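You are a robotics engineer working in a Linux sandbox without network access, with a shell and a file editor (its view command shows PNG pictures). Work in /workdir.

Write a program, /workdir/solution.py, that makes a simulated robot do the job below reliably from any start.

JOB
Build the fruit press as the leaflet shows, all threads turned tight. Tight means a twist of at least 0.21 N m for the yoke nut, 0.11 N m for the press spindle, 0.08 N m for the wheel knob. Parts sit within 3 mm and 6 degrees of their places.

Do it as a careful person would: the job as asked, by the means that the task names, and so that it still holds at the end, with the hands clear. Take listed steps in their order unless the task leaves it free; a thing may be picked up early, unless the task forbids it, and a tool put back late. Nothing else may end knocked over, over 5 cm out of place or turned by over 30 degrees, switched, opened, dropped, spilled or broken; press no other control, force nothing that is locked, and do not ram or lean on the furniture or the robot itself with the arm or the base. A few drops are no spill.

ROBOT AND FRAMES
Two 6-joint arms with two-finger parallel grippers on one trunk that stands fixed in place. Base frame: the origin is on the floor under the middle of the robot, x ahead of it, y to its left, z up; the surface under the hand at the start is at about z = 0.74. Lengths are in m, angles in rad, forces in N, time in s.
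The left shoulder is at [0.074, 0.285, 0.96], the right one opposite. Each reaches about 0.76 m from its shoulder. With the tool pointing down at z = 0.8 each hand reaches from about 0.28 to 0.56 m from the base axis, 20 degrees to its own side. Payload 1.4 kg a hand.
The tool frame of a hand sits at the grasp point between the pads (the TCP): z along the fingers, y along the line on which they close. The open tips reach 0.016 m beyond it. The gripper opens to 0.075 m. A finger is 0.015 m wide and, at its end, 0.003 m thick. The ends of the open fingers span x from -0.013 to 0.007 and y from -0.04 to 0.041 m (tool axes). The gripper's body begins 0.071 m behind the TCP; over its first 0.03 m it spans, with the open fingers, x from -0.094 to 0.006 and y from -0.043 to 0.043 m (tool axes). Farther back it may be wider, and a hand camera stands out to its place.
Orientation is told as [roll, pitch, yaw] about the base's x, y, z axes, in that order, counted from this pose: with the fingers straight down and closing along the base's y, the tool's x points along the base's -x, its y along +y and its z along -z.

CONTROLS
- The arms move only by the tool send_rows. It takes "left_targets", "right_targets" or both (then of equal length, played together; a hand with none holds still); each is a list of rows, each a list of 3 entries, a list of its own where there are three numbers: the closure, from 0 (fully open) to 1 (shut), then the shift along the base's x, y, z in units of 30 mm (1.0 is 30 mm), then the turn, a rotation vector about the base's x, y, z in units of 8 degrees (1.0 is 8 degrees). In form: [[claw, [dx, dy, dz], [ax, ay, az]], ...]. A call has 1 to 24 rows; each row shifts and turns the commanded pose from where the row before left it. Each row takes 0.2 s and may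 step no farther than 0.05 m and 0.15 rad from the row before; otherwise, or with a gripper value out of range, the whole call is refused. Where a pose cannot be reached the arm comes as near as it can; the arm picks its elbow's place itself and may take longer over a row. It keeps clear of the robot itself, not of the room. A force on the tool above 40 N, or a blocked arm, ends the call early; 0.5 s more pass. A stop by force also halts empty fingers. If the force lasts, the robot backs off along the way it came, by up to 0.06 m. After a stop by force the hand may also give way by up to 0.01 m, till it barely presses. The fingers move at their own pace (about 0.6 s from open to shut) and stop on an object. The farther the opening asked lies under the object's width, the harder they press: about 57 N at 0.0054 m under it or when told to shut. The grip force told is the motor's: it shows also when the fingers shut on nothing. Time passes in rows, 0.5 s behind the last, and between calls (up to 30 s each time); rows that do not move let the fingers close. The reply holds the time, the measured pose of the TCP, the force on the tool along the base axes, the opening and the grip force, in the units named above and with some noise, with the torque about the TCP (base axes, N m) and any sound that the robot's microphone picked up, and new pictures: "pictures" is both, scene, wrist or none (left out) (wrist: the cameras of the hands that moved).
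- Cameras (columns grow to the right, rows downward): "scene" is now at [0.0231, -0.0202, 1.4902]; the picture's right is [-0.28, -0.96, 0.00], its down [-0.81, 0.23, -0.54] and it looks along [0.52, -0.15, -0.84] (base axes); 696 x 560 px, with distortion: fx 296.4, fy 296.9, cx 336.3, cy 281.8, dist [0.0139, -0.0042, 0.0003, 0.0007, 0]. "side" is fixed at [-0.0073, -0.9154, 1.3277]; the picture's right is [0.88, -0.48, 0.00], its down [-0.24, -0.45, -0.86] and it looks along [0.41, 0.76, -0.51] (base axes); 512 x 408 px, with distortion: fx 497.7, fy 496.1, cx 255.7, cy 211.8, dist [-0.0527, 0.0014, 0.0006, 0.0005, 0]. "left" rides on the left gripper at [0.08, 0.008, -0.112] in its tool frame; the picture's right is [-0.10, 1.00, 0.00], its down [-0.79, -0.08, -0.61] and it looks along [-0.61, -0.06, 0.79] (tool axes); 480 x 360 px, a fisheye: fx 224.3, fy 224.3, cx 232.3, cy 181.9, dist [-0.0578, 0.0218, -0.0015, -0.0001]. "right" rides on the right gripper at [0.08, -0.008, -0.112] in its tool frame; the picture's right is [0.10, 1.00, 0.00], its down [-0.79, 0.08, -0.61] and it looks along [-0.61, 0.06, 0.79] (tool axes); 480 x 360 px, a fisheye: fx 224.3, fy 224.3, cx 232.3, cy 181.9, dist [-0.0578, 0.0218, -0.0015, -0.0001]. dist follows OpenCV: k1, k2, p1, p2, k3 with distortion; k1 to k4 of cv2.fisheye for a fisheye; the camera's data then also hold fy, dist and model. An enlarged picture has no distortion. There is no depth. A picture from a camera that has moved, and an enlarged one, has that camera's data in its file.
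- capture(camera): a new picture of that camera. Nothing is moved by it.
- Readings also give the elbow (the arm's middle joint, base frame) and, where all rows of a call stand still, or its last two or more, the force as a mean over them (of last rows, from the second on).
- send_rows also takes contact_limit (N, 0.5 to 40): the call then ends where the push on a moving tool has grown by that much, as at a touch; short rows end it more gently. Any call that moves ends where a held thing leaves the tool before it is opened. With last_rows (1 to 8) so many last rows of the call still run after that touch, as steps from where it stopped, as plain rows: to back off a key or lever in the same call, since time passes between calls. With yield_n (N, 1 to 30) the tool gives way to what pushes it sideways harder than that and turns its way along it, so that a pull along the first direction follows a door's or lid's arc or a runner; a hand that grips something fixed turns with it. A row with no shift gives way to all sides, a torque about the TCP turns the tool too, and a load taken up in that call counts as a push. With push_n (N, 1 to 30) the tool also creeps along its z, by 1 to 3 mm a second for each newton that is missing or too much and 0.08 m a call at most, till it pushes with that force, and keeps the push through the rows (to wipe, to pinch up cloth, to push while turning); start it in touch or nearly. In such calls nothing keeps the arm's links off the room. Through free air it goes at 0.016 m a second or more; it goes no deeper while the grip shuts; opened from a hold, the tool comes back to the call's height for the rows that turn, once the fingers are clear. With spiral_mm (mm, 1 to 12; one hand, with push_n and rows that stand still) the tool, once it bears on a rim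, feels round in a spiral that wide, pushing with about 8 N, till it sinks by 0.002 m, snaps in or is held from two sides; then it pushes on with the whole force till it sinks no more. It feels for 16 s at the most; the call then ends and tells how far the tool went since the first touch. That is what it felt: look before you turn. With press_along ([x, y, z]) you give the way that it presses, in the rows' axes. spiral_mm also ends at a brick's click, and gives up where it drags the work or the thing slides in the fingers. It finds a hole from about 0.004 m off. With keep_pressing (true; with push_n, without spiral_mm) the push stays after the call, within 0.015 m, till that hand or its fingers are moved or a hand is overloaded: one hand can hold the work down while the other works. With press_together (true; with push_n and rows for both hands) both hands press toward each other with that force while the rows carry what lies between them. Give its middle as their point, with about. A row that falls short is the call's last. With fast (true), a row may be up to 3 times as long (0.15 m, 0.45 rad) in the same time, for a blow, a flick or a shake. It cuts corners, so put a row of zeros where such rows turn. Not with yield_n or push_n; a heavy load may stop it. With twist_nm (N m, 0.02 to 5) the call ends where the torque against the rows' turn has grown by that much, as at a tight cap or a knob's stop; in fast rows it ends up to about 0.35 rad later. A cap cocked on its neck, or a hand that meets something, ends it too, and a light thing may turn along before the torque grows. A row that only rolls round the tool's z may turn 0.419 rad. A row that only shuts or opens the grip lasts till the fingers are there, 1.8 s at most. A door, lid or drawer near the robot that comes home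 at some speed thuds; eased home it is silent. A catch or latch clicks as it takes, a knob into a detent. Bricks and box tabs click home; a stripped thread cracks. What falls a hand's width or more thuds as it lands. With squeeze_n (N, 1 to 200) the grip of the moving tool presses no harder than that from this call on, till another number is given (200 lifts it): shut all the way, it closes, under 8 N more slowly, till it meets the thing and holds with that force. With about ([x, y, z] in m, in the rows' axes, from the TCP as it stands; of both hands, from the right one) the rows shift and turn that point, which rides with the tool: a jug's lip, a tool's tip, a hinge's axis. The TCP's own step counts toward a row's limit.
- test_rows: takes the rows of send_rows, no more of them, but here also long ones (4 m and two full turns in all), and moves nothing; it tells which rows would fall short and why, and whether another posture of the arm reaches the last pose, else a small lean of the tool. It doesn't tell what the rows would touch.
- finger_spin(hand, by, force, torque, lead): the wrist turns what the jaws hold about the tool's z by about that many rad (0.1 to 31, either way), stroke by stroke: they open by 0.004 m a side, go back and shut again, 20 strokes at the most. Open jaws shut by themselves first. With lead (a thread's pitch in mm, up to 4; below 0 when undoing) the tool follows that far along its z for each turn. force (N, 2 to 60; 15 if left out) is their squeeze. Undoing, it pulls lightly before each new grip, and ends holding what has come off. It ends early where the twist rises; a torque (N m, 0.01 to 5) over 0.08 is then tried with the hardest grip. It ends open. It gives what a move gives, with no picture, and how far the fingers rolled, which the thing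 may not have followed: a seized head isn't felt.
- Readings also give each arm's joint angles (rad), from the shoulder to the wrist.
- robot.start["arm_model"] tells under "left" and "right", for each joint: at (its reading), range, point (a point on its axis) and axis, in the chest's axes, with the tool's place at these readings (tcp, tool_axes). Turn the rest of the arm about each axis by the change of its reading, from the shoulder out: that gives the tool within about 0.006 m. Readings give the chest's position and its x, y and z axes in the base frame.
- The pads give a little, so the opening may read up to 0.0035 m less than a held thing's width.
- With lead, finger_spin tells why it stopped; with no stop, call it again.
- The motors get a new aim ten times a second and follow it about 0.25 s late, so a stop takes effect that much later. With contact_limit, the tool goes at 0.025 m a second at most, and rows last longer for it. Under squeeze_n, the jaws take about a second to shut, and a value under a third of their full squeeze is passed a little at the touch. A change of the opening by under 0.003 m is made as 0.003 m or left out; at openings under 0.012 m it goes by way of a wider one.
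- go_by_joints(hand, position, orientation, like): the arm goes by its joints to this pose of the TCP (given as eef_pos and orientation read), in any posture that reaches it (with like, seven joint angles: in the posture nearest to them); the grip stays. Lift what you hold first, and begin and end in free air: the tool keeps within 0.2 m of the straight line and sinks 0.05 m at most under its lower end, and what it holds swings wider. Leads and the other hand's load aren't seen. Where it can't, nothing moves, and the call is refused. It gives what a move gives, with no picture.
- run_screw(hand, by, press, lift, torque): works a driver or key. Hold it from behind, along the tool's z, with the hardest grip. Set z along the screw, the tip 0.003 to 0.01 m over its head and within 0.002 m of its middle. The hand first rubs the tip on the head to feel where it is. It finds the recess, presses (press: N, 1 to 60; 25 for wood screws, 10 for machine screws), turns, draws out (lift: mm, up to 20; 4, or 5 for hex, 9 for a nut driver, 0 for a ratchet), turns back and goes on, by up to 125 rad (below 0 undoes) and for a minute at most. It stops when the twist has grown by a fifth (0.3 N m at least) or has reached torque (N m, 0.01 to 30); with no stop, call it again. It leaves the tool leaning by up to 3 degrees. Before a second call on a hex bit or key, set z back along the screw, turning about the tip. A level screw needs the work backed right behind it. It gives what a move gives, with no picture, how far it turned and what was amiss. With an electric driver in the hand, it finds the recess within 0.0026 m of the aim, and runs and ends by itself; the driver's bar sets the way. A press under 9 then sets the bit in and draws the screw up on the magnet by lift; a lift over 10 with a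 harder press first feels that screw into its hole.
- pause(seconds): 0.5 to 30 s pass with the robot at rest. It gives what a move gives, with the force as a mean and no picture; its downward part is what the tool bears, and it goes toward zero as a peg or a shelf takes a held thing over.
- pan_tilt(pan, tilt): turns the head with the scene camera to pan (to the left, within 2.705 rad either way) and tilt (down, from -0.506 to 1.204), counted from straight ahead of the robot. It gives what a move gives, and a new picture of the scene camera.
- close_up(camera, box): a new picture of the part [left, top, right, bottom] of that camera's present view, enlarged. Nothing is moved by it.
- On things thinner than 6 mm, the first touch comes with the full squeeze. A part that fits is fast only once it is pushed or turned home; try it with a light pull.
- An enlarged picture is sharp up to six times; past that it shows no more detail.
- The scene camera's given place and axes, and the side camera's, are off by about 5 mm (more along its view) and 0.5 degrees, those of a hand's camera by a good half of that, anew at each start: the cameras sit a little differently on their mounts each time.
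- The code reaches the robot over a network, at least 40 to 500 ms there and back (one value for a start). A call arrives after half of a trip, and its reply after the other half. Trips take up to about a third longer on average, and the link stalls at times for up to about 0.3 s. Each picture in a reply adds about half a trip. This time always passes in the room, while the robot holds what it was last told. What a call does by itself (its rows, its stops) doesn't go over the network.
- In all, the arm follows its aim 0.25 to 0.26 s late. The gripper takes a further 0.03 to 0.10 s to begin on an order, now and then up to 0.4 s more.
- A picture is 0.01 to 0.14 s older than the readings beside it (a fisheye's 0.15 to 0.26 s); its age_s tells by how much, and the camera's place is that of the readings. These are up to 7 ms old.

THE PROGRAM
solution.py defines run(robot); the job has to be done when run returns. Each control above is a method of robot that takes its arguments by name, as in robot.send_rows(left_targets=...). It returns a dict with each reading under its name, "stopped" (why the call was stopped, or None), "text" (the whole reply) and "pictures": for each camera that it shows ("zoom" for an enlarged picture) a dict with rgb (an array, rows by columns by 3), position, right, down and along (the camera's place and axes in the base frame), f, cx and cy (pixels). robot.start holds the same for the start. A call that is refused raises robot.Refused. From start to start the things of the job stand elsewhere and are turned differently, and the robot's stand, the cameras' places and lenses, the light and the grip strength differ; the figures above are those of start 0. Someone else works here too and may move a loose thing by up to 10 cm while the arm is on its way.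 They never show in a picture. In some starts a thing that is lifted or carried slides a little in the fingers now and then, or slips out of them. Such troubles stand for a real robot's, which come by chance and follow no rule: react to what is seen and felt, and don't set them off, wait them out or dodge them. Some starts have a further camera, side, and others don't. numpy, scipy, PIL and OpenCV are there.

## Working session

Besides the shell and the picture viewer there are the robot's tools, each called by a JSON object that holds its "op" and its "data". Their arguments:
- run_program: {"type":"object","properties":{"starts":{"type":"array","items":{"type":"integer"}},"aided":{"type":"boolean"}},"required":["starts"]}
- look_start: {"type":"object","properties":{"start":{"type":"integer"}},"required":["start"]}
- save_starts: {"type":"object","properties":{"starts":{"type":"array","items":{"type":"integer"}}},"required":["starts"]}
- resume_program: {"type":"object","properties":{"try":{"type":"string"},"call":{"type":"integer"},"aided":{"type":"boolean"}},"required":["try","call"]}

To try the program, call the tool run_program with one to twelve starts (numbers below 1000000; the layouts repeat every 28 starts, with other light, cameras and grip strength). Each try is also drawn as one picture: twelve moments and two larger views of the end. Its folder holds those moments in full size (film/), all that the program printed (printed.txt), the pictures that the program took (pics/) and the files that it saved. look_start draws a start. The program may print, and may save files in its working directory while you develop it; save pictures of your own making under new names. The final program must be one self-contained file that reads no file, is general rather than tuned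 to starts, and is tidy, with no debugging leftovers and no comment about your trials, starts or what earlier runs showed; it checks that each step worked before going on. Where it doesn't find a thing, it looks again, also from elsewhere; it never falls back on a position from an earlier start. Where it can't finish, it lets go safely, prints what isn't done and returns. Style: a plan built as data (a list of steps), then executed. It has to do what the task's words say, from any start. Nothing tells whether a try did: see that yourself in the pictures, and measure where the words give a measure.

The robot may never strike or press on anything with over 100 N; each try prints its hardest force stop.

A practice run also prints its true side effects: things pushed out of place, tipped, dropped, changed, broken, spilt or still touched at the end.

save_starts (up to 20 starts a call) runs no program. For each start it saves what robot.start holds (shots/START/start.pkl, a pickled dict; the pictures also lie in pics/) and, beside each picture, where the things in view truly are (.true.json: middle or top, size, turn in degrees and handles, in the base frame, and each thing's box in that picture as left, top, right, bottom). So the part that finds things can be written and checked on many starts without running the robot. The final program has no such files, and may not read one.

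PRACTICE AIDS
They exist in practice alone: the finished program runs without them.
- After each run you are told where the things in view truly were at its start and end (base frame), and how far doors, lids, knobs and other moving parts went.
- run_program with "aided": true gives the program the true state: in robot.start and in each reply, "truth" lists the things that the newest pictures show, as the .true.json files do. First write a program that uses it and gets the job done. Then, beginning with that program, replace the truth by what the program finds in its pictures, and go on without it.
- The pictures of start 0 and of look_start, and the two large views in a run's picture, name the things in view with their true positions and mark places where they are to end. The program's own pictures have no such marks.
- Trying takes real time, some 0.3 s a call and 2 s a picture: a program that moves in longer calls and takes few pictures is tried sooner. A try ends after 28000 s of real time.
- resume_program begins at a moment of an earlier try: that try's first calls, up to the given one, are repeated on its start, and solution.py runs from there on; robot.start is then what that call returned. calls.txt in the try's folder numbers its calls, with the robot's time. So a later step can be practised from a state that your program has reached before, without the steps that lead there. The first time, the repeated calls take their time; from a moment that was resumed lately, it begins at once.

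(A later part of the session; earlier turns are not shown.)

```bash
cd /workdir; cat src/f_world.py src/g_head.py
```

```text
# ---------------------------------------------------------------- what is where

def doubt(shift_mm, turn_deg):
    return np.r_[np.broadcast_to(shift_mm, 3) * MM, np.broadcast_to(turn_deg, 3) * DEG]


LEAST_DOUBT = doubt(0.25, 0.15)
ON_TABLE, FALLEN = doubt((2.5, 2.5, 0), (0, 0, 2)), doubt(4, 5)
ROBOT = Item(Shape([prism(rectangle(200, 840), 880, 920, place=at(60), show='')]
                   + [prism(45, 920, 1000, place=at(60, side), show='') for side in (-300, 300)]), np.eye(4))
MAST = Shape([prism(100, 920, 1450)])


@dataclass(eq=False)
class Thing:
    name: str
    kind: Kind
    support: 'Thing' = None     # what it rests on; None for the table
    local: np.ndarray = None    # its pose there; None while it is held or not found
    slack: np.ndarray = None    # how freely it lies there
    doubt: np.ndarray = None    # how far its pose may be off
    sighting: Item = None       # how it fitted the last picture
    tight: bool = False
    bound: 'Place' = None       # where it was last taken to
    trace: np.ndarray = None    # the point near which it got lost

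    @property
    def shown(self):
        return self.sighting is not None and self.sighting.fits

    @property
    def absent(self):
        item = self.sighting
        return item is not None and item.seen >= 12 and (item.match < 0.35 or item.weakest < 0.22)

    @property
    def pose(self):
        return self.support.pose @ self.local if self.support else self.local

    @property
    def stack(self):
        """From what lies on the table up to the thing itself."""
        return (self.support.stack if self.support else []) + [self]

    @property
    def located(self):
        return all(thing.local is not None for thing in self.stack)

    @property
    def middle(self):
        return apply(self.pose, self.kind.shape.centre)

    def put(self, T, support, slack):
        self.support, self.local = support, inv(support.pose) @ T if support else T
        self.slack = self.doubt = slack

    def lose(self, trace):
        self.support, self.local, self.trace = None, None, trace

    def forget_turn(self):
        self.doubt = np.r_[self.doubt[:5], 45 * DEG * bool(self.kind.looks)]

    def loosen(self, share):
        self.doubt = np.maximum(self.doubt, share * self.slack)

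    def freedom(self):
        doubts = self.doubt.copy()
        upright = tilt_of(self.pose) < 20 * DEG
        if upright and (not self.kind.looks or doubts[5] > 20 * DEG):
            doubts[5] = 0
        return Freedom(self.pose if upright else pose(self.middle), np.diag(doubts)[:, doubts > 0])


@dataclass
class Guess:
    """Where a thing may be, and how well that agrees with the pictures that show the place."""
    pose: np.ndarray
    rest: np.ndarray
    doubts: np.ndarray
    views: list
    match: float
    score: float


def spread_about(shape, T, doubts):
    return Freedom(pose(apply(T, shape.centre)), np.diag(doubts)[:, doubts > 0])


class Terrain:
    """The height of whatever stands on and around the table, as seen from straight above."""
    CORNER, CELLS, UNIT = np.array([-0.2, -0.95]), (1200, 1800), 0.25 * MM

    def __init__(self, floor, placed):
        self.heights, self.widened = floor.copy(), {}
        for shape, T in placed:
            for solid in shape.solids:
                corners = (apply(T, solid.skin)[:, :2] - self.CORNER) / MM
                low = np.maximum(corners.min(0).astype(int) - 1, 0)
                high = np.minimum(corners.max(0).astype(int) + 3, self.CELLS)
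                x, y = np.meshgrid(*(self.CORNER[k] + np.arange(low[k], high[k]) * MM for k in (0, 1)), indexing='ij')
                patch = self.heights[low[0]:high[0], low[1]:high[1]]
                patch[:] = np.maximum(patch, (solid.heights(T, x, y) - TABLE_Z) / self.UNIT)

    def above(self, points, margin):
        """How far the points lie above the highest thing within the margin (mm) around them."""
        cell = 1 if margin <= 8 else 3 if margin <= 20 else 6
        if margin not in self.widened:
            coarse = cv2.dilate(self.heights, np.ones((cell, cell)))[::cell, ::cell]
            across = 2 * int(round(margin / cell)) + 1
            self.widened[margin] = cv2.dilate(coarse, cv2.getStructuringElement(cv2.MORPH_ELLIPSE, (across, across)))
        heights = self.widened[margin]
        index = np.clip((points[..., :2] - self.CORNER) / (cell * MM) + 0.5, 0, np.array(heights.shape) - 1).astype(int)
        return points[..., 2] - TABLE_Z - heights[index[..., 0], index[..., 1]] * self.UNIT

    def clear(self, points, margin, below=None):
        return self.above(points, margin).min() > (margin if below is None else below) * MM


class World:
    """The things of the job, and the room around them."""

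    def __init__(self):
        self.base, self.rack, self.holder = Thing('press base', BASE), Thing('rack', RACK), Thing('holder', HOLDER)
        self.staves = [Thing(f'stave {k + 1}', STAVE, self.rack, slot, doubt((0.5, 2, 0), (0.5, 1, 1)), np.zeros(6))
                       for k, slot in enumerate(RACK_SLOTS)]
        self.spindle = Thing('spindle', SPINDLE, self.holder, at(z=HOLDER_FLOOR),
                             doubt((0.7, 0.7, 0.4), 2), doubt((0.3, 0.3, 0), (1, 1, 45)))
        self.sieve, self.hoop, self.block = Thing('sieve', SIEVE), Thing('hoop', HOOP), Thing('press block', BLOCK)
        self.cap, self.yoke, self.wheel = Thing('thrust cap', CAP), Thing('yoke', YOKE), Thing('hand wheel', WHEEL)
        self.nuts, self.knob = [Thing('first nut', NUT), Thing('second nut', NUT)], Thing('knob', KNOB)
        self.things = [self.base, self.rack, self.sieve, self.hoop, self.block, self.yoke, self.holder, self.wheel,
                       self.cap, *self.nuts, self.knob, self.spindle, *self.staves]
        self.floor = np.zeros(Terrain.CELLS, np.int16)
        self.table = self.spare = None

    def located(self, but=()):
        return [thing for thing in self.things if thing.located and not set(thing.stack) & set(but)]

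    def missing(self):
        return [thing for thing in self.things if thing.local is None]

    def homes(self, thing):
        """The places that are made to keep a thing of this kind."""
        if thing.kind is STAVE:
            return [Place(self.rack, slot, ((16 * MM, MM),)) for slot in RACK_SLOTS]
        return [Place(self.holder, at(z=HOLDER_FLOOR), ((26 * MM, 0.6 * MM),))] if thing.kind is SPINDLE else []

    def seats(self, thing):
        """The places into which a thing may have dropped."""
        return [place for place in self.homes(thing) + [thing.bound] if place and place.support and place.support.located]

    def terrain(self, but=(), more=(), walls=True):
        return Terrain(self.floor * walls, [(thing.kind.shape, thing.pose) for thing in self.located(but)] + list(more))

    def buried(self, thing):
        """Whether a thing is lost, or has fallen and lies under another."""
        return not thing.located or thing.slack is FALLEN and not self.terrain([thing]).clear(
            apply(thing.pose, thing.kind.shape.skin), 0, -12)

    def read_room(self, view):
        """Finds the table; what stands behind its last visible part counts as a wall."""
        cell = 5
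        x, y = np.meshgrid(*(Terrain.CORNER[k] + np.arange(2, Terrain.CELLS[k], cell) * MM for k in (0, 1)),
                           indexing='ij')
        points, eye = np.c_[x.ravel(), y.ravel(), np.full(x.size, TABLE_Z + MM)], view.pose[:3, 3]
        pixels, palette = view.project(points), view.palette
        shows = ((palette.mask(['table']) > 0.25) & (palette.light > -0.9)).astype(np.uint8)
        columns, rows = np.clip(pixels, 0, view.size - 1).round().astype(int).T
        bare = cv2.morphologyEx(shows, cv2.MORPH_OPEN, np.ones((3, 3)))[rows, columns] & view.inside(pixels)
        bare &= ~hidden(points, eye, [ROBOT]) & (points[:, 0] > 0.1)
        covered = hidden(points, eye, [Item(thing.kind.shape, thing.pose) for thing in self.located()])
        covered = cv2.dilate(covered.reshape(x.shape).astype(np.uint8), np.ones((5, 5)))
        labels = cv2.connectedComponents(cv2.morphologyEx(bare.reshape(x.shape) | covered, cv2.MORPH_OPEN,
                                                          np.ones((5, 5))), connectivity=4)[1].ravel()
        table = labels == np.bincount(labels[labels > 0]).argmax()
        away = norm(points[:, :2] - eye[:2], axis=1)
        sector = np.degrees(np.arctan2(points[:, 1] - eye[1], points[:, 0] - eye[0])).round().astype(int) % 360
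        farthest = np.zeros(360)
        np.maximum.at(farthest, sector[table], away[table])
        beyond = (away > farthest[sector] + 0.005) & (farthest[sector] > 0)
        walls = np.kron(beyond.reshape(x.shape), np.ones((cell, cell))) * 0.6 / Terrain.UNIT
        self.floor = Terrain(walls.astype(np.int16), [(ROBOT.shape, ROBOT.pose), (MAST, ROBOT.pose)]).heights
        self.table = points[table] - UP * MM
        if self.located():
            planes = ConvexHull(np.vstack([apply(thing.pose, thing.kind.shape.skin[::5])[:, :2]
                                           for thing in self.located()])).equations
            table &= (points[:, :2] @ planes[:, :2].T + planes[:, 2]).max(1) < 0.05
            self.spare = cv2.distanceTransform(table.reshape(x.shape).astype(np.uint8), cv2.DIST_L2, 5) * cell * MM

    def room_around(self, points):
        """How much safe table there is around the points."""
        index = np.clip((points[..., :2] - Terrain.CORNER) / (5 * MM), 0, np.array(self.spare.shape) - 1).astype(int)
        return self.spare[index[..., 0], index[..., 1]]

    def in_view(self, view, but=()):
        def shows(thing):
            toward = thing.middle - view.pose[:3, 3]
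            return (toward @ view.pose[:3, 2] > -thing.kind.shape.radius
                    and view.inside(view.project(apply(thing.pose, thing.kind.shape.skin[::7]))).any())
        return [thing for thing in self.located(but) if shows(thing)]

    def screens(self, view, but=()):
        return [*(Item(thing.kind.shape, thing.pose) for thing in self.in_view(view, but)), *view.screens, ROBOT]

    def fit(self, view, camera, wanted=()):
        """Fits the camera and the things in view to a picture, and takes over what fitted well.

        The wanted things are searched for one by one if need be. Gives the fit, or None where nothing fitted."""
        things, screens = self.in_view(view), [*view.screens, ROBOT]
        for thing in self.things:
            thing.sighting = None
        if not things:
            return None
        free = {below: below.freedom() for thing in things for below in thing.stack}
        items = {thing: Item(thing.kind.shape, thing.pose, tuple(free[below] for below in thing.stack))
                 for thing in things}

        def fit_of(some, after=None):
            others = [Item(thing.kind.shape, thing.pose) for thing in things if thing not in some]
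            return Fit(view, [items[thing] for thing in some], camera, screens + others, after)

        def fitting():
            return [thing for thing in things if items[thing].fits]
        rigid = Fit(view, [Item(thing.kind.shape, thing.pose) for thing in things], camera, screens).search()
        fit = fit_of(things).start_from(rigid).refine((6, 3.5, 2))
        fit = fit_of(fitting()).start_from(fit).refine((3, 2)) if fitting() else None
        for thing in wanted:
            if thing in things and items[thing].seen >= 12 and thing not in fitting():
                alone = fit_of([thing], fit).search()
                fit = alone if thing in fitting() else fit
        moves = {}
        for thing, item in items.items():
            thing.sighting = item
        for thing in {below for thing in fitting() for below in thing.stack}:
            moves[thing] = inv(thing.pose) @ fit.moved(free[thing]) @ thing.pose
        for thing, move in moves.items():
            left = np.sqrt(free[thing].spread ** 2 @ np.diag(fit.covariance)[fit.columns[free[thing]]])
            thing.local = thing.local @ move
            thing.doubt = np.where(left > 0, np.maximum(left, np.minimum(LEAST_DOUBT, thing.doubt)), thing.doubt)
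        return fit

    def group(self, thing):
        """The shape and the colours of a thing with all that rests on it."""
        def relative(other):
            return np.eye(4) if other is thing else relative(other.support) @ other.local
        members = [other for other in self.things if thing in other.stack
                   and all(link.local is not None for link in other.stack[len(thing.stack):])]
        if len(members) == 1:
            return thing.kind.shape, thing.kind.colours, thing.kind.looks
        return (Shape([solid.moved(relative(other)) for other in members for solid in other.kind.shape.solids]),
                {colour for other in members for colour in other.kind.colours}, 1)

    def best_turn(self, view, shape, T, turns, screens, doubts):
        """Fits a shape at T with each of the turns about its z; gives the best item, with its fitted pose."""
        items = []
        for turn in turns:
            start = T @ at(R=rz(turn))
            item = Item(shape, start, (spread_about(shape, T, doubts),))
            item.pose = Fit(view, [item], None, screens).refine((6, 4, 2.5)).pose_of(item)
            items.append(item)
        return max(items, key=lambda item: item.match)

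    def find_turn(self, thing, view):
        """Tries a thing at all its turns in a picture that shows it from near by."""
        turns = np.arange(thing.kind.twins) * 2 * np.pi / thing.kind.twins / thing.kind.looks
        doubts = np.r_[thing.doubt[:5], 5 * DEG]
        item = self.best_turn(view, thing.kind.shape, thing.pose, turns, self.screens(view, [thing]), doubts)
        if item.fits:
            thing.put(item.pose, thing.support, doubts)

    def unexplained(self, view, colours):
        """A mask without the known things of these colours."""
        mask = np.ones(view.size[::-1], np.uint8)
        for thing in self.in_view(view):
            for solid in thing.kind.shape.solids if thing.kind.colours[0] in colours else ():
                pixels = view.project(apply(thing.pose, solid.skin))
                if solid.hole is None and view.inside(pixels).any():
                    cv2.fillConvexPoly(mask, cv2.convexHull(pixels.astype(np.int32)), 0)
        return mask

    def guesses(self, thing, view, mask, terrain):
        """Likely poses of a thing in a picture: each with how it rests there, and how far it may be off."""
        shape, _, looks = self.group(thing)
        places, level = ground_grid(0.008), doubt((3, 3, 0), (0, 0, 4))
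        for T in candidates(view, mask, shape, np.eye(4), looks, places[terrain.above(places, 6) > -MM]):
            yield T, np.eye(4), level
        if thing.trace is not None:
            for seat in self.seats(thing):
                yield seat.entry, np.eye(4), level
            places = places[norm(places[:, :2] - thing.trace[:2], axis=1) < 0.25]
            places = np.unique(np.vstack([places] + [places - np.outer(terrain.above(places, margin), UP)
                                                     for margin in (0, 8)]), axis=0)
            for R in (np.eye(3), *thing.kind.rests):
                for T in candidates(view, mask, shape, shape.lying(R), looks if R[2, 2] == 1 else 1, places, 6):
                    yield T, shape.lying(R), FALLEN

    def find(self, thing, views):
        """Looks for a thing in pictures of the same scene; true where it is found. One that fell has to show in two."""
        shape, colours, looks = self.group(thing)
        masks = {view: view.palette.mask(colours) * self.unexplained(view, colours) for view in views}
        screens, terrain = {view: self.screens(view) for view in views}, self.terrain(walls=False)

        def rated(T, rest, doubts, items):
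            whole = {view: Fit(view, [Item(shape, T)]).count() for view in items}
            items = {view: item for view, item in items.items() if item.seen > max(20, 0.4 * whole[view])}
            skin = apply(T, shape.skin)
            if not items or np.mean(terrain.above(skin, 0) > -2 * MM - doubts[2]) < 0.85 or terrain.clear(skin, 3, 8):
                return None
            share = np.mean([colour_share(view, masks[view], shape, T, rest, screens[view]) for view in items])
            match = np.mean([item.match for item in items.values()]) + 0.06 * min(len(items) - 1, 2)
            strayed = 0 if thing.trace is None else max(0, norm(T[:2, 3] - thing.trace[:2]) - 0.15)
            score = match + 0.4 * share - 0.5 * strayed - 0.06 * bool(doubts[2])
            return Guess(T, rest, doubts, list(items), match, score) if share > 0.3 else None

        def in_all(guess):
            order = guess.views + [view for view in views if view not in guess.views]
            free, fit = spread_about(shape, guess.pose, guess.doubts), None
            for view in order:
                item = Item(shape, guess.pose, (free,))
                fit = Fit(view, [item], freedom(view.pose, 0.7, 0.1), screens[view], fit).search(2, 2000)
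            items = {view: Item(shape, fit.pose_of(item)) for view in order}
            for view in order:
                Fit(view, [items[view]], freedom(view.pose, 0.7, 0.1), screens[view]).refine((3, 2.5))
            return rated(fit.pose_of(item), guess.rest, guess.doubts, items)

        guesses = []
        for view in views[-2:]:
            for T, rest, doubts in self.guesses(thing, view, masks[view], terrain):
                item = self.best_turn(view, shape, T, [0], screens[view], doubts)
                guesses.append(rated(item.pose, rest, doubts, {view: item}))
        guesses = sorted(filter(None, guesses), key=lambda guess: -guess.score)
        if len(views) > 1:
            guesses = sorted(filter(None, map(in_all, guesses[:16])), key=lambda guess: -guess.score)
        if DEBUG: [print(thing.name,(apply(g.pose,shape.centre)*1e3).round(),round(np.degrees(tilt_of(g.pose))),len(g.views),round(g.match,2),round(g.score,2)) for g in guesses[:4]]
        best = next((guess for guess in guesses if guess.doubts is not FALLEN or len(guess.views) > 1), None)
        if not best or best.score < guesses[0].score - 0.1:
            return False
        view = best.views[0]
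        if thing.kind.twins > 1:
            turns = np.arange(thing.kind.twins) * 2 * np.pi / thing.kind.twins / max(looks, 1)
            item = self.best_turn(view, shape, best.pose, turns, screens[view], best.doubts)
            best.pose, best.match = item.pose, max(item.match, best.match)
        if best.match >= LEAST_MATCH[thing.kind]:
            self.set_at(thing, best.pose, FALLEN if best.doubts is FALLEN else ON_TABLE)
        return thing.located

    def set_at(self, thing, T, slack):
        """Takes it that a thing lies at about T: in a place that is made for it, if there is one."""
        for seat in self.seats(thing):
            if norm(T[:3, 3] - seat.entry[:3, 3]) < 5 * MM and tilt_of(T) < 6 * DEG:
                turn = yaw_of(inv(seat.entry) @ T)
                turn -= 0 if seat.thread else wrap(turn, 2 * np.pi / thing.kind.folds)
                thing.put(seat.entry @ at(R=rz(turn)), seat.support, seat.slack)
                return
        thing.put(T, None, slack)
        thing.loosen(3 * (slack is ON_TABLE))

    def find_missing(self, views):
        in_vain = set()
        for thing in self.missing():
            if thing.kind not in in_vain and not self.find(thing, views):
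                in_vain.add(thing.kind)


# ---------------------------------------------------------------- the head camera

class Head:
    """Surveys the table. The arms have to be out of the way."""
    TILE = np.array([232, 187])      # px of the whole picture that one enlarged picture covers

    def __init__(self, robot, world):
        self.robot, self.world = robot, world
        self.error, self.doubt = np.eye(4), doubt(5, 0.5)

    def _view(self, picture):
        view = View(picture)
        view.pose = view.pose @ self.error
        return view

    def whole(self):
        return self._view(self.robot.capture(camera='scene')['pictures']['scene'])

    def enlarged(self, whole, points):
        """An enlarged picture that holds all these points."""
        pixels = whole.project(points)
        low, high = np.maximum(pixels.min(0) - 8, 0), np.minimum(pixels.max(0) + 8, whole.size)
        counts = np.ceil((high - low) / (self.TILE - 4)).astype(int)
        first = np.clip((low + high - counts * (self.TILE - 4)) / 2, 0, None)
        corners = [np.minimum(first + np.array(index) * (self.TILE - 4), whole.size - self.TILE)
                   for index in np.ndindex(*counts)]
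        return self._view(stitched([self.robot.close_up(camera='scene', box=np.r_[corner, corner + self.TILE].tolist())
                                    ['pictures']['zoom'] for corner in corners]))

    def align(self, view, wanted=()):
        """Fits the camera and the known things to a picture."""
        camera = Freedom(view.pose, np.diag(self.doubt))
        fit = self.world.fit(view, camera, wanted)
        if fit:
            aligned = fit.moved(camera) @ view.pose
            self.error, view.pose, self.doubt = self.error @ inv(view.pose) @ aligned, aligned, doubt(4, 0.4)

    def table_view(self, whole):
        table = self.world.table
        near = np.min([norm(table[:, :2] - SHOULDER[hand][:2], axis=1) for hand in HANDS], 0) < 0.76
        return self.enlarged(whole, table[near & (np.abs(table[:, 1]) < 0.7)])

    def survey(self):
        """Finds the table and the things on it."""
        whole = self.whole()
        self.world.read_room(whole)
        view = self.table_view(whole)
        self.world.find_missing([view])
        self.align(view)
        whole.pose = view.pose
        self.world.read_room(whole)

    def check(self, suspects):
        """Looks at the table anew. Gives the picture, and the things that it does not show where they were."""
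        world, view = self.world, self.table_view(self.whole())
        loose = [thing for thing in world.located() if thing.support in (None, world.rack)]
        for thing in loose:
            thing.loosen(1)
        self.align(view, [*loose, *suspects])
        gone = [thing for thing in loose if thing.absent] + [thing for thing in suspects if not thing.shown]
        return view, {next(link for link in thing.stack if link in gone) for thing in gone}
```

```bash
cd /workdir; cat src/h_arm.py
```

```text
# ---------------------------------------------------------------- the hand

PAD = np.array([0.5, 0, -10]) * MM      # the middle of the pads
WIDEST = 75 * MM
FINGER_SECTIONS = ((-16, 4, 2.8), (0, 17, 5), (12, 29, 8), (30, 47, 14), (70, 95, 26))     # z, back edge, thickness
FINGER_OUTLINE = np.array([(35, 0, 28), (25.1, 0, 14), (17.8, 0, 2), (9.2, 0, -8), (4, 0, -13.6), (-7, 0, -13.6),
                           (-7, 2.7, -13.6), (-7, 3.7, -8), (-7, 5, -1), (-7, 6.2, 6), (-7, 7.7, 14), (-7, 11.9, 24)])


def finger_shape(side):
    return Shape([hull([(x, side * y, z) for z, back, thickness in pair for x in (-7, back) for y in (0, thickness)])
                  for pair in zip(FINGER_SECTIONS, FINGER_SECTIONS[1:])])


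FINGERS = {side: finger_shape(side) for side in (-1, 1)}
FINGER_TIPS = {side: Shape(FINGERS[side].solids[:1]).cloud(2.5 * MM) for side in (-1, 1)}
FINGER_BACKS = {side: Shape(FINGERS[side].solids[1:]).cloud(6 * MM) for side in (-1, 1)}
PALM = Shape([prism(rectangle(100, 86), 70, 101, place=at(44), show=''), prism(30, 101, 190, place=at(44), show='')])
PALM_CLOUD = np.vstack([PALM.cloud(9 * MM), Shape([prism(rectangle(34, 44), 108, 140, place=at(-86))]).cloud(7 * MM)])


def hand_clouds(opening):
    """Points on the fingertips, and on the rest of the hand."""
    tips, backs = (np.vstack([cloud[side] + [0, side * opening / 2, 0] for side in cloud])
                   for cloud in (FINGER_TIPS, FINGER_BACKS))
    return tips, np.vstack([backs, PALM_CLOUD])


# ---------------------------------------------------------------- an arm

class Calibration:
    """Where a hand truly is at given motor angles: a Kalman filter on the arm's errors, fed by the hand's camera."""
    OFFSET, PLAY, SCALE, DRIFT, STAND, TOOL = (slice(6 * k, 6 * k + 6) for k in range(6))
    MIDDLE, PIVOT = np.array([0, 0.3, 1.5, 1.2, 0, 0]), pose((0.45, -0.1, TABLE_Z))
    WANDER = np.array([2, 2.5, 3, 4, 4, 4]) * 1e-3

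    def __init__(self, hand):
        self.hand, self.last, self.looks = hand, self.MIDDLE, 0
        self.errors = np.zeros(36)
        self.errors[self.PLAY] = -0.004
        self.covariance = np.diag(np.r_[np.array([1.2, 1.2, 1.5, 2.5, 2.5, 2.5]) * DEG, [0.004] * 6, [0.008] * 6,
                                        self.WANDER, doubt((6, 6, 1.5), (0.1, 0.1, 0.5)), doubt(1, 0.3)] ** 2)

    def _stand(self):
        return self.PIVOT @ offset(self.errors[self.STAND]) @ inv(self.PIVOT)

    def _true(self, joints):
        e = self.errors
        return joints + e[self.OFFSET] + e[self.DRIFT] + e[self.SCALE] * (joints - self.MIDDLE)

    def pose_at(self, joints):
        return self._stand() @ forward(self.hand, self._true(joints)) @ offset(self.errors[self.TOOL])

    def joints_for(self, T):
        true = inverse(self.hand, inv(self._stand()) @ T @ inv(offset(self.errors[self.TOOL])))
        return true - (self._true(true) - true) / (1 + self.errors[self.SCALE])

    def freedom(self, motors, sides):
        """Readies the filter for a picture; gives how far the hand may be from where it is thought to be."""
        kept = np.ones(36)
        kept[self.DRIFT] = 0.9 * np.exp(-norm(motors - self.last) / 0.6)
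        self.errors, self.covariance, self.last = self.errors * kept, self.covariance * np.outer(kept, kept), motors
        self.covariance[self.DRIFT, self.DRIFT] += np.diag(self.WANDER ** 2 * (1 - kept[self.DRIFT] ** 2))
        joints = motors + self.errors[self.PLAY] * sides
        T = self.pose_at(joints)
        J = np.kron(np.eye(2), T[:3, :3].T) @ jacobian(self.hand, self._true(joints))
        self._rates = np.hstack([J, J * sides, J * (joints - self.MIDDLE), J, adjoint(inv(T) @ self.PIVOT), np.eye(6)])
        return Freedom(T, np.linalg.cholesky(self._rates @ self.covariance @ self._rates.T
                                             + np.diag(doubt(0.1, 0.03) ** 2)))

    def learn(self, sides, free, amounts, covariance):
        """Takes in the fit of the freedom that was given out last."""
        gain = self.covariance @ self._rates.T @ inv(free.spread).T
        seen = free.motion(amounts) @ free.pivot
        for _ in range(2):
            miss = twist_of(inv(self.pose_at(self.last + self.errors[self.PLAY] * sides)) @ seen)
            self.errors = self.errors + gain @ np.linalg.solve(free.spread, miss)
        self.covariance = self.covariance - gain @ (np.eye(6) - covariance) @ gain.T
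        self.looks += 1


class Blocked(Failed):
    """A move ended early."""


class FellShort(Blocked):
    """The arm could not follow the way that it was told."""


class Arm:
    """Moves one arm. Friction and play make each joint trail its command on the side it last moved from."""
    FRICTION = np.array([5, 15, 12, 9, 7, 7]) * 1e-3        # rad
    STIFFNESS = np.array([80, 80, 80, 10, 10, 10])          # N m / rad
    BACK_OFF = np.array([6, 8, 8, 10, 10, 10]) * 1e-3       # rad

    def __init__(self, robot, hand):
        self.robot, self.hand, self.calibration = robot, hand, Calibration(hand)
        self.sides, self.closure, self.parked, self.mount_known = np.zeros(6), 0.0, False, False
        self.held = self.held_width = None      # the thing in the hand, and its width between the pads
        self.hold = self.first_hold = None      # its pose in the hand: as last seen, and as it was taken
        self.take(robot.start)
        self.target = self.farthest = self.joints
        self.aim = self.unladen_aim = forward(hand, self.motors)        # the command, with and without a load's sag
        self.lens = View(robot.start['pictures'][hand])
        self.mount = inv(self.aim) @ self.lens.pose

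    def take(self, reply):
        roll, pitch, yaw = reply[f'{self.hand}_orientation']
        self.motors = inverse(self.hand, pose(reply[f'{self.hand}_eef_pos'], rz(yaw) @ ry(pitch) @ rx(roll)))
        self.opening = reply[f'{self.hand}_width']
        self.force, self.moment = (np.array(reply[f'{self.hand}_{name}']) for name in ('force', 'moment'))
        return reply

    @property
    def play(self):
        return self.calibration.errors[Calibration.PLAY]

    @property
    def joints(self):
        return self.motors + self.play * self.sides

    @property
    def pose(self):
        return self.calibration.pose_at(self.joints)

    @property
    def emptied(self):
        """Whether the thing that it held has slipped out."""
        return self.held is not None and self.opening < self.held_width - 4.5 * MM

    def joints_for(self, T):
        return self.calibration.joints_for(T)

    def _rows(self, command, fast):
        """The rows from the present aim to the pose at these motor angles."""
        goal = forward(self.hand, np.clip(command, JOINT_LOW - [0, 0, 0.1, 0, 0, 0], JOINT_HIGH))
        shift, turn = goal[:3, 3] - self.aim[:3, 3], rlog(goal[:3, :3] @ self.aim[:3, :3].T)
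        count = int(max(norm(shift) / 0.0495, norm(turn) / 0.149) / (3 if fast else 1)) + 1
        self.aim, self.unladen_aim = goal, pose(self.unladen_aim[:3, 3] + shift, rexp(turn) @ self.unladen_aim[:3, :3])
        return [[self.closure, (shift / count / 0.03).tolist(), (turn / count / (8 * DEG)).tolist()]] * count

    def _command(self, joints, lead=0.0):
        return joints + (self.FRICTION - self.play) * self.sides + lead

    def lead_for(self, joints, force):
        """How far the commands have to lead these joint angles for the hand to push with that force."""
        return jacobian(self.hand, joints)[:3].T @ force / self.STIFFNESS

    def _send(self, rows, **options):
        for first in range(0, len(rows), 24):
            reply = self.take(self.robot.send_rows(**{f'{self.hand}_targets': rows[first:first + 24]}, **options))
            if reply['stopped'] or 'out of reach' in reply['text']:
                goal = self.calibration.pose_at(self.target)
                self.resume(1.0)
                self.unladen_aim = self.aim
                if reply['stopped']:
                    self.take(self.robot.pause(seconds=1))
                    raise Blocked(f"the {self.hand} arm {reply['stopped']}")
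                if self.miss(goal) > 0.015:
                    raise FellShort(f'the {self.hand} arm falls short')
                return

    def resume(self, share):
        """After a move through free air: takes the place where the arm came to rest as that of its command."""
        self.aim = blend(self.aim, forward(self.hand, self._command(self.joints)), share)
        self.target = self.farthest = self.joints
        if not self.held:
            self.unladen_aim = self.aim

    def relax(self):
        """Stays in place, but neither pushes nor bears a load any longer."""
        self.aim, self.target, self.farthest = self.unladen_aim, self.joints, self.joints
        self.follow([self.joints])

    def _rest(self):
        return [self.closure, [0, 0, 0], [0, 0, 0]]

    def follow(self, path, exact=True, lead=0.0, still=0, jaws=None, **options):
        """Goes through these joint angles, after setting the jaws. lead is added to the commands, to bear a force."""
        rows, self.parked = [], False
        if jaws is not None:
            self.set_opening(jaws)
            rows.append(self._rest())
        for joints in path:
            sides = np.where((joints - self.farthest) * self.sides < -0.002, -self.sides, self.sides)
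            sides = np.where(sides == 0, np.sign(joints - self.target), sides)
            self.farthest = np.where((joints - self.farthest) * sides > 0, joints, self.farthest)
            turned, self.sides = (sides != self.sides).any(), sides
            if turned and exact:
                rows += self._rows(self._command(self.target, lead), options.get('fast'))
            rows += self._rows(self._command(joints, lead), options.get('fast'))
            self.target = joints
        self._send(rows + [self._rest()] * still, **options)

    def straight(self, T, step=0.02, start=()):
        """The joint angles along a straight way to T from the last target, or from the end of the path start."""
        start = self.calibration.pose_at([self.target, *start][-1])
        twist = twist_of(inv(start) @ T)
        count = int(max(norm(twist[:3]) / step, norm(twist[3:]) / 0.1)) + 1
        path = self.joints_for(np.array([blend(start, T, (k + 1) / count) for k in range(count)]))
        if joint_room(path[-1]) < -0.05:
            raise Failed(f'the {self.hand} arm does not reach that far')
        return list(path[joint_room(path) >= -0.05])

    def line_up(self, T, height, step):
        """The joint angles from T straight up by that height, or as far as the arm reaches."""
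        heights = np.linspace(0, height, int(np.ceil(height / step - 1e-6)) + 1)
        line = self.joints_for(np.array([raised(T, z) for z in heights]))
        return list(line[:1 + np.argmax(np.r_[joint_room(line[1:]), -1] < 0)])

    def lift(self, height, step=8 * MM):
        self.follow(self.line_up(self.calibration.pose_at(self.target), max(height, 0), step)[1:], still=1)

    def run_up(self, T):
        """The last two steps to T, such that each joint arrives the way it will go on when the hand is lowered."""
        joints = self.joints_for(T)
        onward = self.joints_for(raised(T, -0.01)) - joints
        sides = np.where(np.abs(onward) > 0.002, np.sign(onward), [1, 1, 1, -1, -1, 1])
        return [joints - sides * self.BACK_OFF, joints]

    def miss(self, T):
        """How far the pads, and what they hold, are from where they would be with the hand at T."""
        points = np.vstack([PAD, apply(self.hold, self.held.kind.shape.skin[::9])]) if self.held else PAD[None]
        return norm(apply(self.pose, points) - apply(T, points), axis=1).max()

    def arrive(self, path, T):
        """Goes along the path and on to T, which is in free air."""
        self.follow([*path, *self.run_up(T)], exact=False, still=1)
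        self.resume(0.4 if self.miss(T) < 2.5 * MM else 0.8)

    def descent(self, T, height):
        """The joint angles from that height over T slowly down to T."""
        line = self.line_up(T, height, 3 * MM)
        return [self.run_up(self.calibration.pose_at(line[-1]))[0], *line[::-1]]

    def come_down(self, T, height=12 * MM):
        """Goes to that height over T, and from there down to T."""
        descent = self.descent(T, height)
        top, now = self.calibration.pose_at(descent[1]), self.calibration.pose_at(self.target)
        below = top[2, 3] - now[2, 3]
        way = self.line_up(now, below, max(6 * MM, below / 4))[1:] if below > 4 * MM else []
        self.follow([*way, *self.straight(top, start=way[-1:])[:-1], *descent], still=1)

    def settle(self, T, tolerance, tries=2):
        """Brings the hand to T, which is in free air, till it is within the tolerance."""
        for _ in range(tries):
            if self.miss(T) > tolerance:
                self.come_down(T)
                self.resume(0.3 if self.miss(T) < 2.5 * MM else 0.7)

    def set_opening(self, opening):
        """Takes effect with the next move."""
        self.closure = float(np.clip(1 - opening / WIDEST, 0, 1))

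    def jaws(self, opening):
        self.set_opening(opening)
        self._send([self._rest()])

    def cloud(self, opening=None):
        """Points all over the hand and what it holds."""
        held = [apply(self.hold, self.held.kind.shape.skin)] if self.held else []
        return np.vstack([*hand_clouds(opening or self.opening), *held])

    def screens(self):
        """The hand itself, which hides a part of its camera's view."""
        T = self.pose
        return [Item(PALM, T, rides=True)] + [Item(FINGERS[side], T @ pose((0, side * self.opening / 2, 0)), rides=True)
                                              for side in FINGERS]

    def picture(self, points, half):
        """A picture of the hand's camera: the whole, or an enlarged one of that many px around these points."""
        if points is None:
            view = View(self.robot.capture(camera=self.hand)['pictures'][self.hand])
        else:
            self.lens.pose = self.pose @ self.mount
            pixels, room = self.lens.project(points), np.array([165, 150]) - half
            middle = np.clip((pixels.min(0) + pixels.max(0)) / 2, self.lens.centre - room, self.lens.centre + room)
            box = np.r_[middle - half, middle + half].tolist()
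            view = View(self.robot.close_up(camera=self.hand, box=box)['pictures']['zoom'])
        view.pose = self.pose @ self.mount
        return view

    def find_fingers(self):
        """Measures how the camera sits on the hand, by the outline of the fingers."""
        self.jaws(0.07)
        view = self.picture(np.array([apply(self.pose, (0, side * 0.04, 0)) for side in FINGERS]), 80)
        outlines = [Item(Shape([wire((FINGER_OUTLINE + [0, self.opening / MM / 2, 0]) * [1, side, 1])]), self.pose)
                    for side in FINGERS]
        camera = freedom(view.pose, (2, 2, 3), 0.2)
        fit = Fit(view, outlines, camera).search()
        if min(item.match for item in outlines) > 0.55:
            self.mount, self.mount_known = inv(self.pose) @ fit.moved(camera) @ view.pose, True
```

```bash
cd /workdir; cat src/i_planner.py
```

```text
# ---------------------------------------------------------------- planning moves

@dataclass
class Thread:
    torque: float               # N m that count as tight
    travel: float               # from where it starts to where it is tight
    pitch: float


@dataclass(eq=False)
class Place:
    """Where a thing is to go."""
    support: Thing              # None for the table
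    local: np.ndarray           # the pose there
    gates: tuple = ()           # where the thing enters something on its way down: height over the place, and play
    thread: Thread = None

    @property
    def pose(self):
        return self.support.pose @ self.local if self.support else self.local

    @property
    def slack(self):
        play = min([play for _, play in self.gates], default=0) / MM
        if self.thread:
            return doubt((0.4, 0.4, 2), (0.7, 0.7, 2))
        return doubt((play / 2, play / 2, 0.4), (1.5, 1.5, 1)) if self.support else ON_TABLE

    @property
    def entry(self):
        """Where the thing is set down; a threaded one goes on from there by turning."""
        return raised(self.pose, self.thread.travel if self.thread else 0)


@dataclass
class Grasp:
    arm: Arm
    pose: np.ndarray            # of the hand
    turn: float                 # of the pinch about the thing's z, a multiple of its fold
    width: float                # of the thing between the pads
    gap: float                  # beside it, for each finger on its way in and out
    cost: float
    firm: bool                  # or a makeshift

    @property
    def opening(self):
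        return self.width + 2 * self.gap


@dataclass
class Move:
    take: Grasp
    give: Grasp
    place: Place
    cost: float

    @property
    def fold(self):
        """How the thing will be turned in its place."""
        return at(R=rz(self.give.turn - self.take.turn))


def cheapest(options):
    return min(filter(None, options), key=lambda option: option.cost, default=None)


def turned_about(T, centre, angle):
    """The pose T, turned about the upright through the centre."""
    return pose(centre, rz(angle)) @ pose(-centre) @ T


class Planner:
    TILTS = np.arange(-70, 71, 10) * DEG                    # of the hand on a thing, about the closing line
    GAPS = ((10 * MM, 0.0), (6 * MM, 0.4), (3.5 * MM, 1.5))     # and their costs
    TRAVEL_HEIGHTS = (0.11, 0.05)                           # of an empty hand, and of a load
    LEAST_ROOM, SPARE_HEIGHT, HANDOVER_COST = 0.03, 0.016, 3.0
    TUCKED = np.array([-0.15, 1.2, 1.35, 0.0])              # the joints between azimuth and roll
    BENDING, WELL_BENT = np.array([0, -0.5, 1, -0.5, 0, 0]), 0.8    # how the elbow bends under a steady hand, and how far

    def __init__(self, world, arms):
        self.world, self.arms = world, arms
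        self.whim, self.chance = 0.0, np.random.default_rng(0)      # after a mishap, whim makes it try another way

    @staticmethod
    def arm_clear(arm, joints, terrain):
        elbow, knuckle, wrist = chain(arm.hand, joints)[1][2:5]
        return terrain.clear(np.vstack([np.linspace(elbow, knuckle, 7)[2:], wrist]), 45)

    def hand_fits(self, arm, T, opening, terrain):
        tips, rest = hand_clouds(opening)
        return (terrain.clear(apply(T, tips), 2, 0.5) and terrain.clear(apply(T, rest), 4, 2)
                and self.arm_clear(arm, arm.joints_for(T), terrain))

    @staticmethod
    def rise(points, terrain, margin=8):
        """How far the points have to be lifted to be clear of everything."""
        return max(0.0, margin * MM - terrain.above(points, margin).min())

    def headroom(self, arm, T, cloud, terrain):
        """How high over T the hand is well clear of everything, as far as it reaches."""
        heights = np.linspace(0, self.rise(apply(T, cloud), terrain, 15), 24)
        room = joint_room(arm.joints_for(np.array([raised(T, height) for height in heights])))
        return heights[np.argmax(np.r_[room[1:], -1] < 0.02)]

    @staticmethod
    def holding(arm, T, grasp):
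        """The pose of the hand at which the thing in it is at T; a round thing may be turned any way."""
        hand = T @ inv(arm.hold)
        return hand if arm.held.kind.looks else turned_about(hand, T[:3, 3], yaw_of(grasp.pose @ inv(hand)))

    def sweep(self, arm, T, centre, way, limit=3.3):
        """How far the hand can turn from T about the upright through the centre, that way round."""
        angles = np.arange(0.1, limit, 0.1)
        room = joint_room(arm.joints_for(np.array([turned_about(T, centre, way * angle) for angle in angles])))
        return 0.1 * np.argmax(np.r_[room, -1] < self.LEAST_ROOM)

    def grasps(self, kind, T, terrain, rise, threaded=False, only=None):
        """For each arm and way to hold a thing at T, the best grasp from which the hand can rise that far."""
        styles = list(itertools.product(kind.pinches + kind.makeshifts, (0, np.pi) if kind.looks else (0,), self.TILTS))
        firm = len(styles) * len(kind.pinches) // len(kind.pinches + kind.makeshifts)
        holds = np.array([frame @ at(R=rz(flip) @ ry(-tilt)) @ pose(-PAD) for (frame, _), flip, tilt in styles])
        poses = T @ np.array(around(kind.folds, at()))[:, None] @ holds
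        lean = np.arccos(np.clip(poses[..., 2, 2], -1, 1))
        found = {}
        for arm in self.arms:
            joints = arm.joints_for(poses)
            room, spare = (np.minimum(joint_room(joints), joint_room(arm.joints_for(pose(UP * height) @ poses)))
                           for height in (rise, rise + self.SPARE_HEIGHT))
            costs = (lean / (25 * DEG)) ** 2 + 0.1 * joints[..., 5] ** 2 * (not threaded)
            costs += sum(0.15 / (free.clip(0, 0.5) + 0.05) for free in (room, spare))
            costs += self.whim * self.chance.random(costs.shape)
            for fold, style in sorted(zip(*np.nonzero((room > self.LEAST_ROOM) & (lean < 62 * DEG))), key=costs.item):
                hand, cost, width = poses[fold, style], costs[fold, style], styles[style][0][1]
                best = found.get((arm, style))
                if (best and best.cost <= cost) or (only is not None and (arm, style) not in only):
                    continue
                cost += (style >= firm) * (1 + 0.01 * (style - firm))
                if threaded:
                    stroke = self.sweep(arm, hand, T[:3, 3], -1)
                    cost += 3.3 - stroke if stroke >= 1.2 else np.inf
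                for gap, more in self.GAPS:
                    if cost + more < (best.cost if best else np.inf) and self.hand_fits(arm, hand, width + 2 * gap, terrain):
                        found[arm, style] = Grasp(arm, hand, 2 * np.pi * fold / kind.folds, width, gap, cost + more, style < firm)
                        break
        return found

    def grasps_at(self, thing, T, without, threaded=False, only=None):
        """The grasps on a thing at T, given the terrain without it."""
        shape = thing.kind.shape
        rise = self.rise(apply(T, shape.skin), without)
        return self.grasps(thing.kind, T, Terrain(without.heights, [(shape, T)]), rise, threaded, only)

    def turning_grasp(self, thing):
        grasp = cheapest(self.grasps_at(thing, thing.pose, self.world.terrain([thing]), True).values())
        if not grasp:
            raise Failed(f'no hand gets at the {thing.name}')
        return grasp

    @staticmethod
    def pair(takes, gives, place):
        return cheapest(Move(take, gives[key], place, take.cost + gives[key].cost)
                        for key, take in takes.items() if key in gives)

    def stops(self, thing, without, spacing=0.045):
        """Free places where a thing can stand for a while."""
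        shape = thing.kind.shape
        spots = ground_grid(spacing)
        spots = spots[self.world.room_around(spots) > 0.05]
        turns = np.arange(4) * np.pi / 4 if thing.kind.folds == 2 else [0]
        places = [Place(None, flat(x, y, turn)) for x, y, _ in spots for turn in turns]
        places = [place for place in places if without.clear(apply(place.pose, shape.skin), 18, -1)
                  and self.world.room_around(apply(place.pose, shape.skin)).min() > 0.025]
        homes = [home for home in self.world.homes(thing) if without.clear(apply(home.pose, shape.skin * 0.8), 0, -3)]
        return homes + places

    def choose_end(self, stave):
        """Of a stave that lies, either end may become the top: takes the one that is easier to get at."""
        def cost(T):
            takes = self.grasps_at(stave, T, without).values()
            return min([take.cost + (tilt_of(inv(T) @ take.pose) / (25 * DEG)) ** 2 for take in takes], default=np.inf)
        without = self.world.terrain([stave])
        stave.local = min(stave.local, stave.local @ at(z=STAVE_LENGTH, R=ry(np.pi)), key=cost)

    def move(self, thing, places):
        """The next move that brings a thing to one of the places, straight or by a stop where it is taken anew; or None."""
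        if thing.kind is STAVE and not thing.support:
            self.choose_end(thing)
        without = self.world.terrain([thing])
        takes = self.grasps_at(thing, thing.pose, without)
        gives = {place: {key: grasp for key, grasp in self.grasps_at(thing, place.entry, without, bool(place.thread)).items()
                         if grasp.firm} for place in places}
        ends = [grasp for grasps in gives.values() for grasp in grasps.values()]
        if not ends:
            raise Failed(f'no hand gets at the place of the {thing.name}')
        if not takes:
            return None
        best = cheapest(self.pair(takes, gives[place], place) for place in places)
        easiest = cheapest(takes.values()), cheapest(ends)
        if not best or best.cost > sum(grasp.cost for grasp in easiest) + self.HANDOVER_COST + 1.5:
            stops = self.stops(thing, without)

            def handy_for(grasps):
                return sorted(stops, key=lambda stop: (stop.support is None) * 0.1 + max(
                    abs(norm(stop.pose[:2, 3] - SHOULDER[grasp.arm.hand][:2]) - 0.36) for grasp in grasps))
            for count, stop in enumerate(handy_for(easiest)[:16] + handy_for(easiest[:1])[:50]):
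                if best and count >= 16:
                    break
                there = self.grasps_at(thing, stop.pose, without)
                first = self.pair(takes, there, stop)
                second = cheapest(self.pair(there, gives[place], place) for place in places)
                if first and second:
                    first.cost += second.cost + self.HANDOVER_COST + 3 * (thing.kind.topples and stop.support is None)
                    best = cheapest([best, first])
        return best

    def touches(self, thing, terrain):
        """Ways to set the fingertips on top of a thing, the most upright first."""
        kind, gap, found = thing.kind, 6 * MM, []
        spots = apply(thing.pose, [(fold @ kind.pinches[0][0])[:3, 3] for fold in around(kind.folds, at())])
        spots = np.unique(spots.round(4), axis=0)
        tips, rest = hand_clouds(2 * gap)
        for arm, spot, roll, lean in itertools.product(self.arms, spots, (0, 90 * DEG, -90 * DEG), np.arange(0, 66, 5) * DEG):
            R = rz(bearing(spot - SHOULDER[arm.hand])) @ ry(-lean) @ rz(roll)
            ends = tips @ R.T
            T = pose(spot - ends[ends[:, 2] < ends[:, 2].min() + 0.5 * MM].mean(0), R)
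            T = raised(T, -terrain.above(apply(T, tips), 1).min())
            joints = arm.joints_for(np.array([T, raised(T, self.SPARE_HEIGHT)]))
            room = joint_room(joints).min()
            if room > self.LEAST_ROOM and terrain.clear(apply(T, rest), 3, 1) and self.arm_clear(arm, joints[0], terrain):
                cost = (lean / (25 * DEG)) ** 2 + abs(roll) + 0.3 / (min(room, 0.5) + 0.05) + self.whim * self.chance.random()
                found.append(Grasp(arm, T, 0, 0, gap, cost, False))
        return sorted(found, key=lambda touch: touch.cost)

    def slide(self, thing):
        """A touch and a shift that draw a thing over the table to where it is easier to take."""
        def trouble(shift):
            takes = self.grasps_at(thing, shifted(thing.pose, shift), without).values()
            return min([take.cost + 3 * (not take.firm) for take in takes], default=99) + 25 * norm(shift)
        without, skin = self.world.terrain([thing]), apply(thing.pose, thing.kind.shape.skin[::3])
        touches = self.touches(thing, self.world.terrain()) if skin[:, 2].max() < TABLE_Z + 0.03 else []
        options, shares = [], np.linspace(0, 1, 6)[1:]
        for length, angle in itertools.product((0.03, 0.06, 0.1), np.arange(12) * np.pi / 6) if touches else ():
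            shift = length * heading(yaw_of(thing.pose) + angle)
            if (self.world.room_around(thing.middle + shift) > 0.03
                    and all(without.clear(skin + share * shift, 2, -2) for share in shares)):
                touch = next((touch for touch in touches[:12] if all(
                    joint_room(touch.arm.joints_for(T)) > self.LEAST_ROOM and self.hand_fits(touch.arm, T, touch.opening, without)
                    for T in (shifted(touch.pose, share * shift) for share in shares))), None)
                options += [(trouble(shift), touch, shift)] if touch else []
        best = min(options, key=lambda option: option[0], default=None)
        if not best or best[0] > trouble(np.zeros(3)):
            raise Failed(f'no hand gets the {thing.name} to its place')
        return best[1:]

    def move_aside(self, thing, keep_free, goal):
        """A move that takes a thing off the ground that these shapes cover, to where it is handy for the goal."""
        without = self.world.terrain([thing])
        takes = self.grasps_at(thing, thing.pose, without)
        shoulder = min(SHOULDER.values(), key=lambda shoulder: norm(shoulder - goal))
        stops = sorted(self.stops(thing, Terrain(without.heights, keep_free), 0.025),
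                       key=lambda stop: abs(norm(stop.pose[:2, 3] - shoulder[:2]) - 0.33)
                       + 0.3 * norm(stop.pose[:3, 3] - thing.pose[:3, 3]))
        after = Terrain(without.heights, keep_free[-1:])
        for stop in stops:
            move = self.pair(takes, self.grasps_at(thing, stop.pose, after, only=takes), stop)
            if move and move.cost < cheapest(takes.values()).cost + 4:
                return move
        raise Failed(f'there is no room for the {thing.name}')

    def site(self):
        """Where to pull the base so that the hands reach over it, and what lies in the way."""
        world = self.world
        start, outline = world.base.pose, apply(world.base.pose, BASE.shape.cloud(8 * MM)) * [1, 1, 0] + UP * TABLE_Z
        near_rack = min(HANDS, key=lambda hand: norm(SHOULDER[hand] - world.rack.middle))
        loose = [thing for thing in world.located([world.base, world.rack, world.holder])]
        fixed = world.terrain([world.base, *loose], walls=False)
        skins = {thing: apply(thing.pose, thing.kind.shape.skin[::3]) * [1, 1, 0] + UP * TABLE_Z for thing in loose}
        footprint = Terrain(0 * world.floor, [(BASE.shape, start)])

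        def reach_cost(point):
            away = {hand: norm(point[:2] - SHOULDER[hand][:2]) for hand in HANDS}
            return 40 * max(0, min(away.values()) - 0.385) + 15 * max(0, away[near_rack] - 0.41)
        best = (reach_cost(start[:3, 3]) - 0.4, start, [])
        for angle in yaw_of(start) + np.r_[30:151:5, 210:331:5] * DEG:
            in_way = set()
            for shift in np.outer(np.arange(0.01, 0.3, 0.01), heading(angle)):
                if world.room_around(start[:3, 3] + shift) < 0.07 or not fixed.clear(outline + shift, 15, -1):
                    break
                in_way |= {thing for thing in loose if not footprint.clear(skins[thing] - shift, 15, -1)}
                cost = reach_cost(start[:3, 3] + shift) + 2 * norm(shift) + sum(
                    0.1 + 10 * thing.kind.shape.radius for thing in in_way)
                if cost < best[0]:
                    best = (cost, shifted(start, shift), [thing for thing in loose if thing in in_way])
        return best[1:]

    def pull(self, goal):
        """A grasp on the base's rim, on the side toward the goal."""
        base, terrain = self.world.base, self.world.terrain()
        shift = goal[:3, 3] - base.pose[:3, 3]
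        options = []
        for pinch_place in itertools.product(BASE.pinches, around(2, at())):
            (frame, width), side = pinch_place
            askew = abs(wrap(bearing(apply(base.pose @ side, frame[:3, 3]) - base.pose[:3, 3]) - bearing(shift)))
            if askew < 16 * DEG:
                rim = Kind('rim', BASE.shape, (), 1, 1, ((side @ frame, width),))
                ends = self.grasps(rim, goal, self.world.terrain([base], [(BASE.shape, goal)]), 0.03)
                move = self.pair(self.grasps(rim, base.pose, terrain, 0.03), ends, None)
                options += [(move.cost + 10 * askew, move.take)] if move else []
        if not options:
            raise Failed('no hand gets at the rim of the press base')
        return min(options, key=lambda option: option[0])[1]

    def outlook(self, arm, point, side=0.0):
        """A pose well over everything from which the hand's camera looks at the point, turned about that far aside."""
        terrain, cloud = self.world.terrain(), np.vstack(hand_clouds(WIDEST))
        turns = sorted(np.arange(-180, 180, 20) * DEG, key=lambda turn: abs(turn - side))
        for turn, height, tilt in itertools.product(turns, (0.22, 0.17, 0.26), (0, 20 * DEG, -20 * DEG)):
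            R = rz(bearing(point - SHOULDER[arm.hand]) + turn) @ ry(-tilt)
            ray = R @ arm.mount[:3, 2]
            T = pose(point + ray * height / ray[2], R)
            joints = arm.joints_for(T)
            if (joint_room(joints) > 0.1 and terrain.clear(apply(T, cloud), 45 if arm.calibration.looks < 2 else 20)
                    and self.arm_clear(arm, joints, terrain)):
                return T
        return None

    def route(self, arm, T, opening=None):
        """Joint angles that lead to T: straight up, across above everything, and straight down."""
        terrain, begin = self.world.terrain(), arm.calibration.pose_at(arm.target)
        cloud = arm.cloud(opening)
        if joint_room(arm.joints_for(T)) < -0.03:
            raise Failed(f'the {arm.hand} arm does not reach that far')
        far = norm(T[:2, 3] - begin[:2, 3]) > 0.05

        def upward(end, cloud, margin, spare):
            points = apply(end, cloud)
            needed = self.rise(points, terrain, margin)
            wanted = max(needed + spare, far * (TABLE_Z + self.TRAVEL_HEIGHTS[bool(arm.held)] - points[:, 2].min()))
            line = np.array(arm.line_up(end, wanted, 2 * MM))
            heights = np.array([arm.calibration.pose_at(joints)[2, 3] for joints in line]) - end[2, 3]
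            height = heights[(joint_room(line) > 0.08) | (heights < needed + MM)].max()
            return arm.line_up(end, max(height - 0.1 * MM, 0), 0.02) if height >= needed - 2 * MM else None

        def across(corners, margin):
            path = []
            for a, b in zip(corners, corners[1:]):
                ends = [forward(arm.hand, joints) for joints in (a, (a + b) / 2, b)]
                steps = [twist_of(inv(A) @ B) for A, B in zip(ends, ends[1:])]
                count = int(sum(max(norm(step[:3]) / 0.042, norm(step[3:]) / 0.13) for step in steps)) + 1
                fine = np.linspace(a, b, 3 * count + 1)[1:] if norm(b - a) else []
                if not all(terrain.clear(apply(arm.calibration.pose_at(joints), cloud), margin, margin - 2)
                           and self.arm_clear(arm, joints, terrain) for joints in fine):
                    return None
                path += list(fine[2::3])
            return path

        for margin, spare in itertools.product((15, 8, 3), (0.0, 0.05, 0.11, 0.2)):
            up, down = upward(begin, arm.cloud(), margin, spare), upward(T, cloud, margin, spare)
            for share in (0, 0.2, 0.4, 0.7, 1) if up and down else ():
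                corners = [end + self.BENDING * far * max(0, self.WELL_BENT - end[2]) for end in (up[-1], down[-1])]
                corners = [end + share * (np.r_[end[0], self.TUCKED, end[5]] - end) for end in corners]
                path = across([up[-1], *corners, down[-1]], margin)
                if path is not None:
                    return up[1:], path + down[::-1] * (len(down) > 1 or not path)
        raise Failed(f'the {arm.hand} arm finds no clear way')
```

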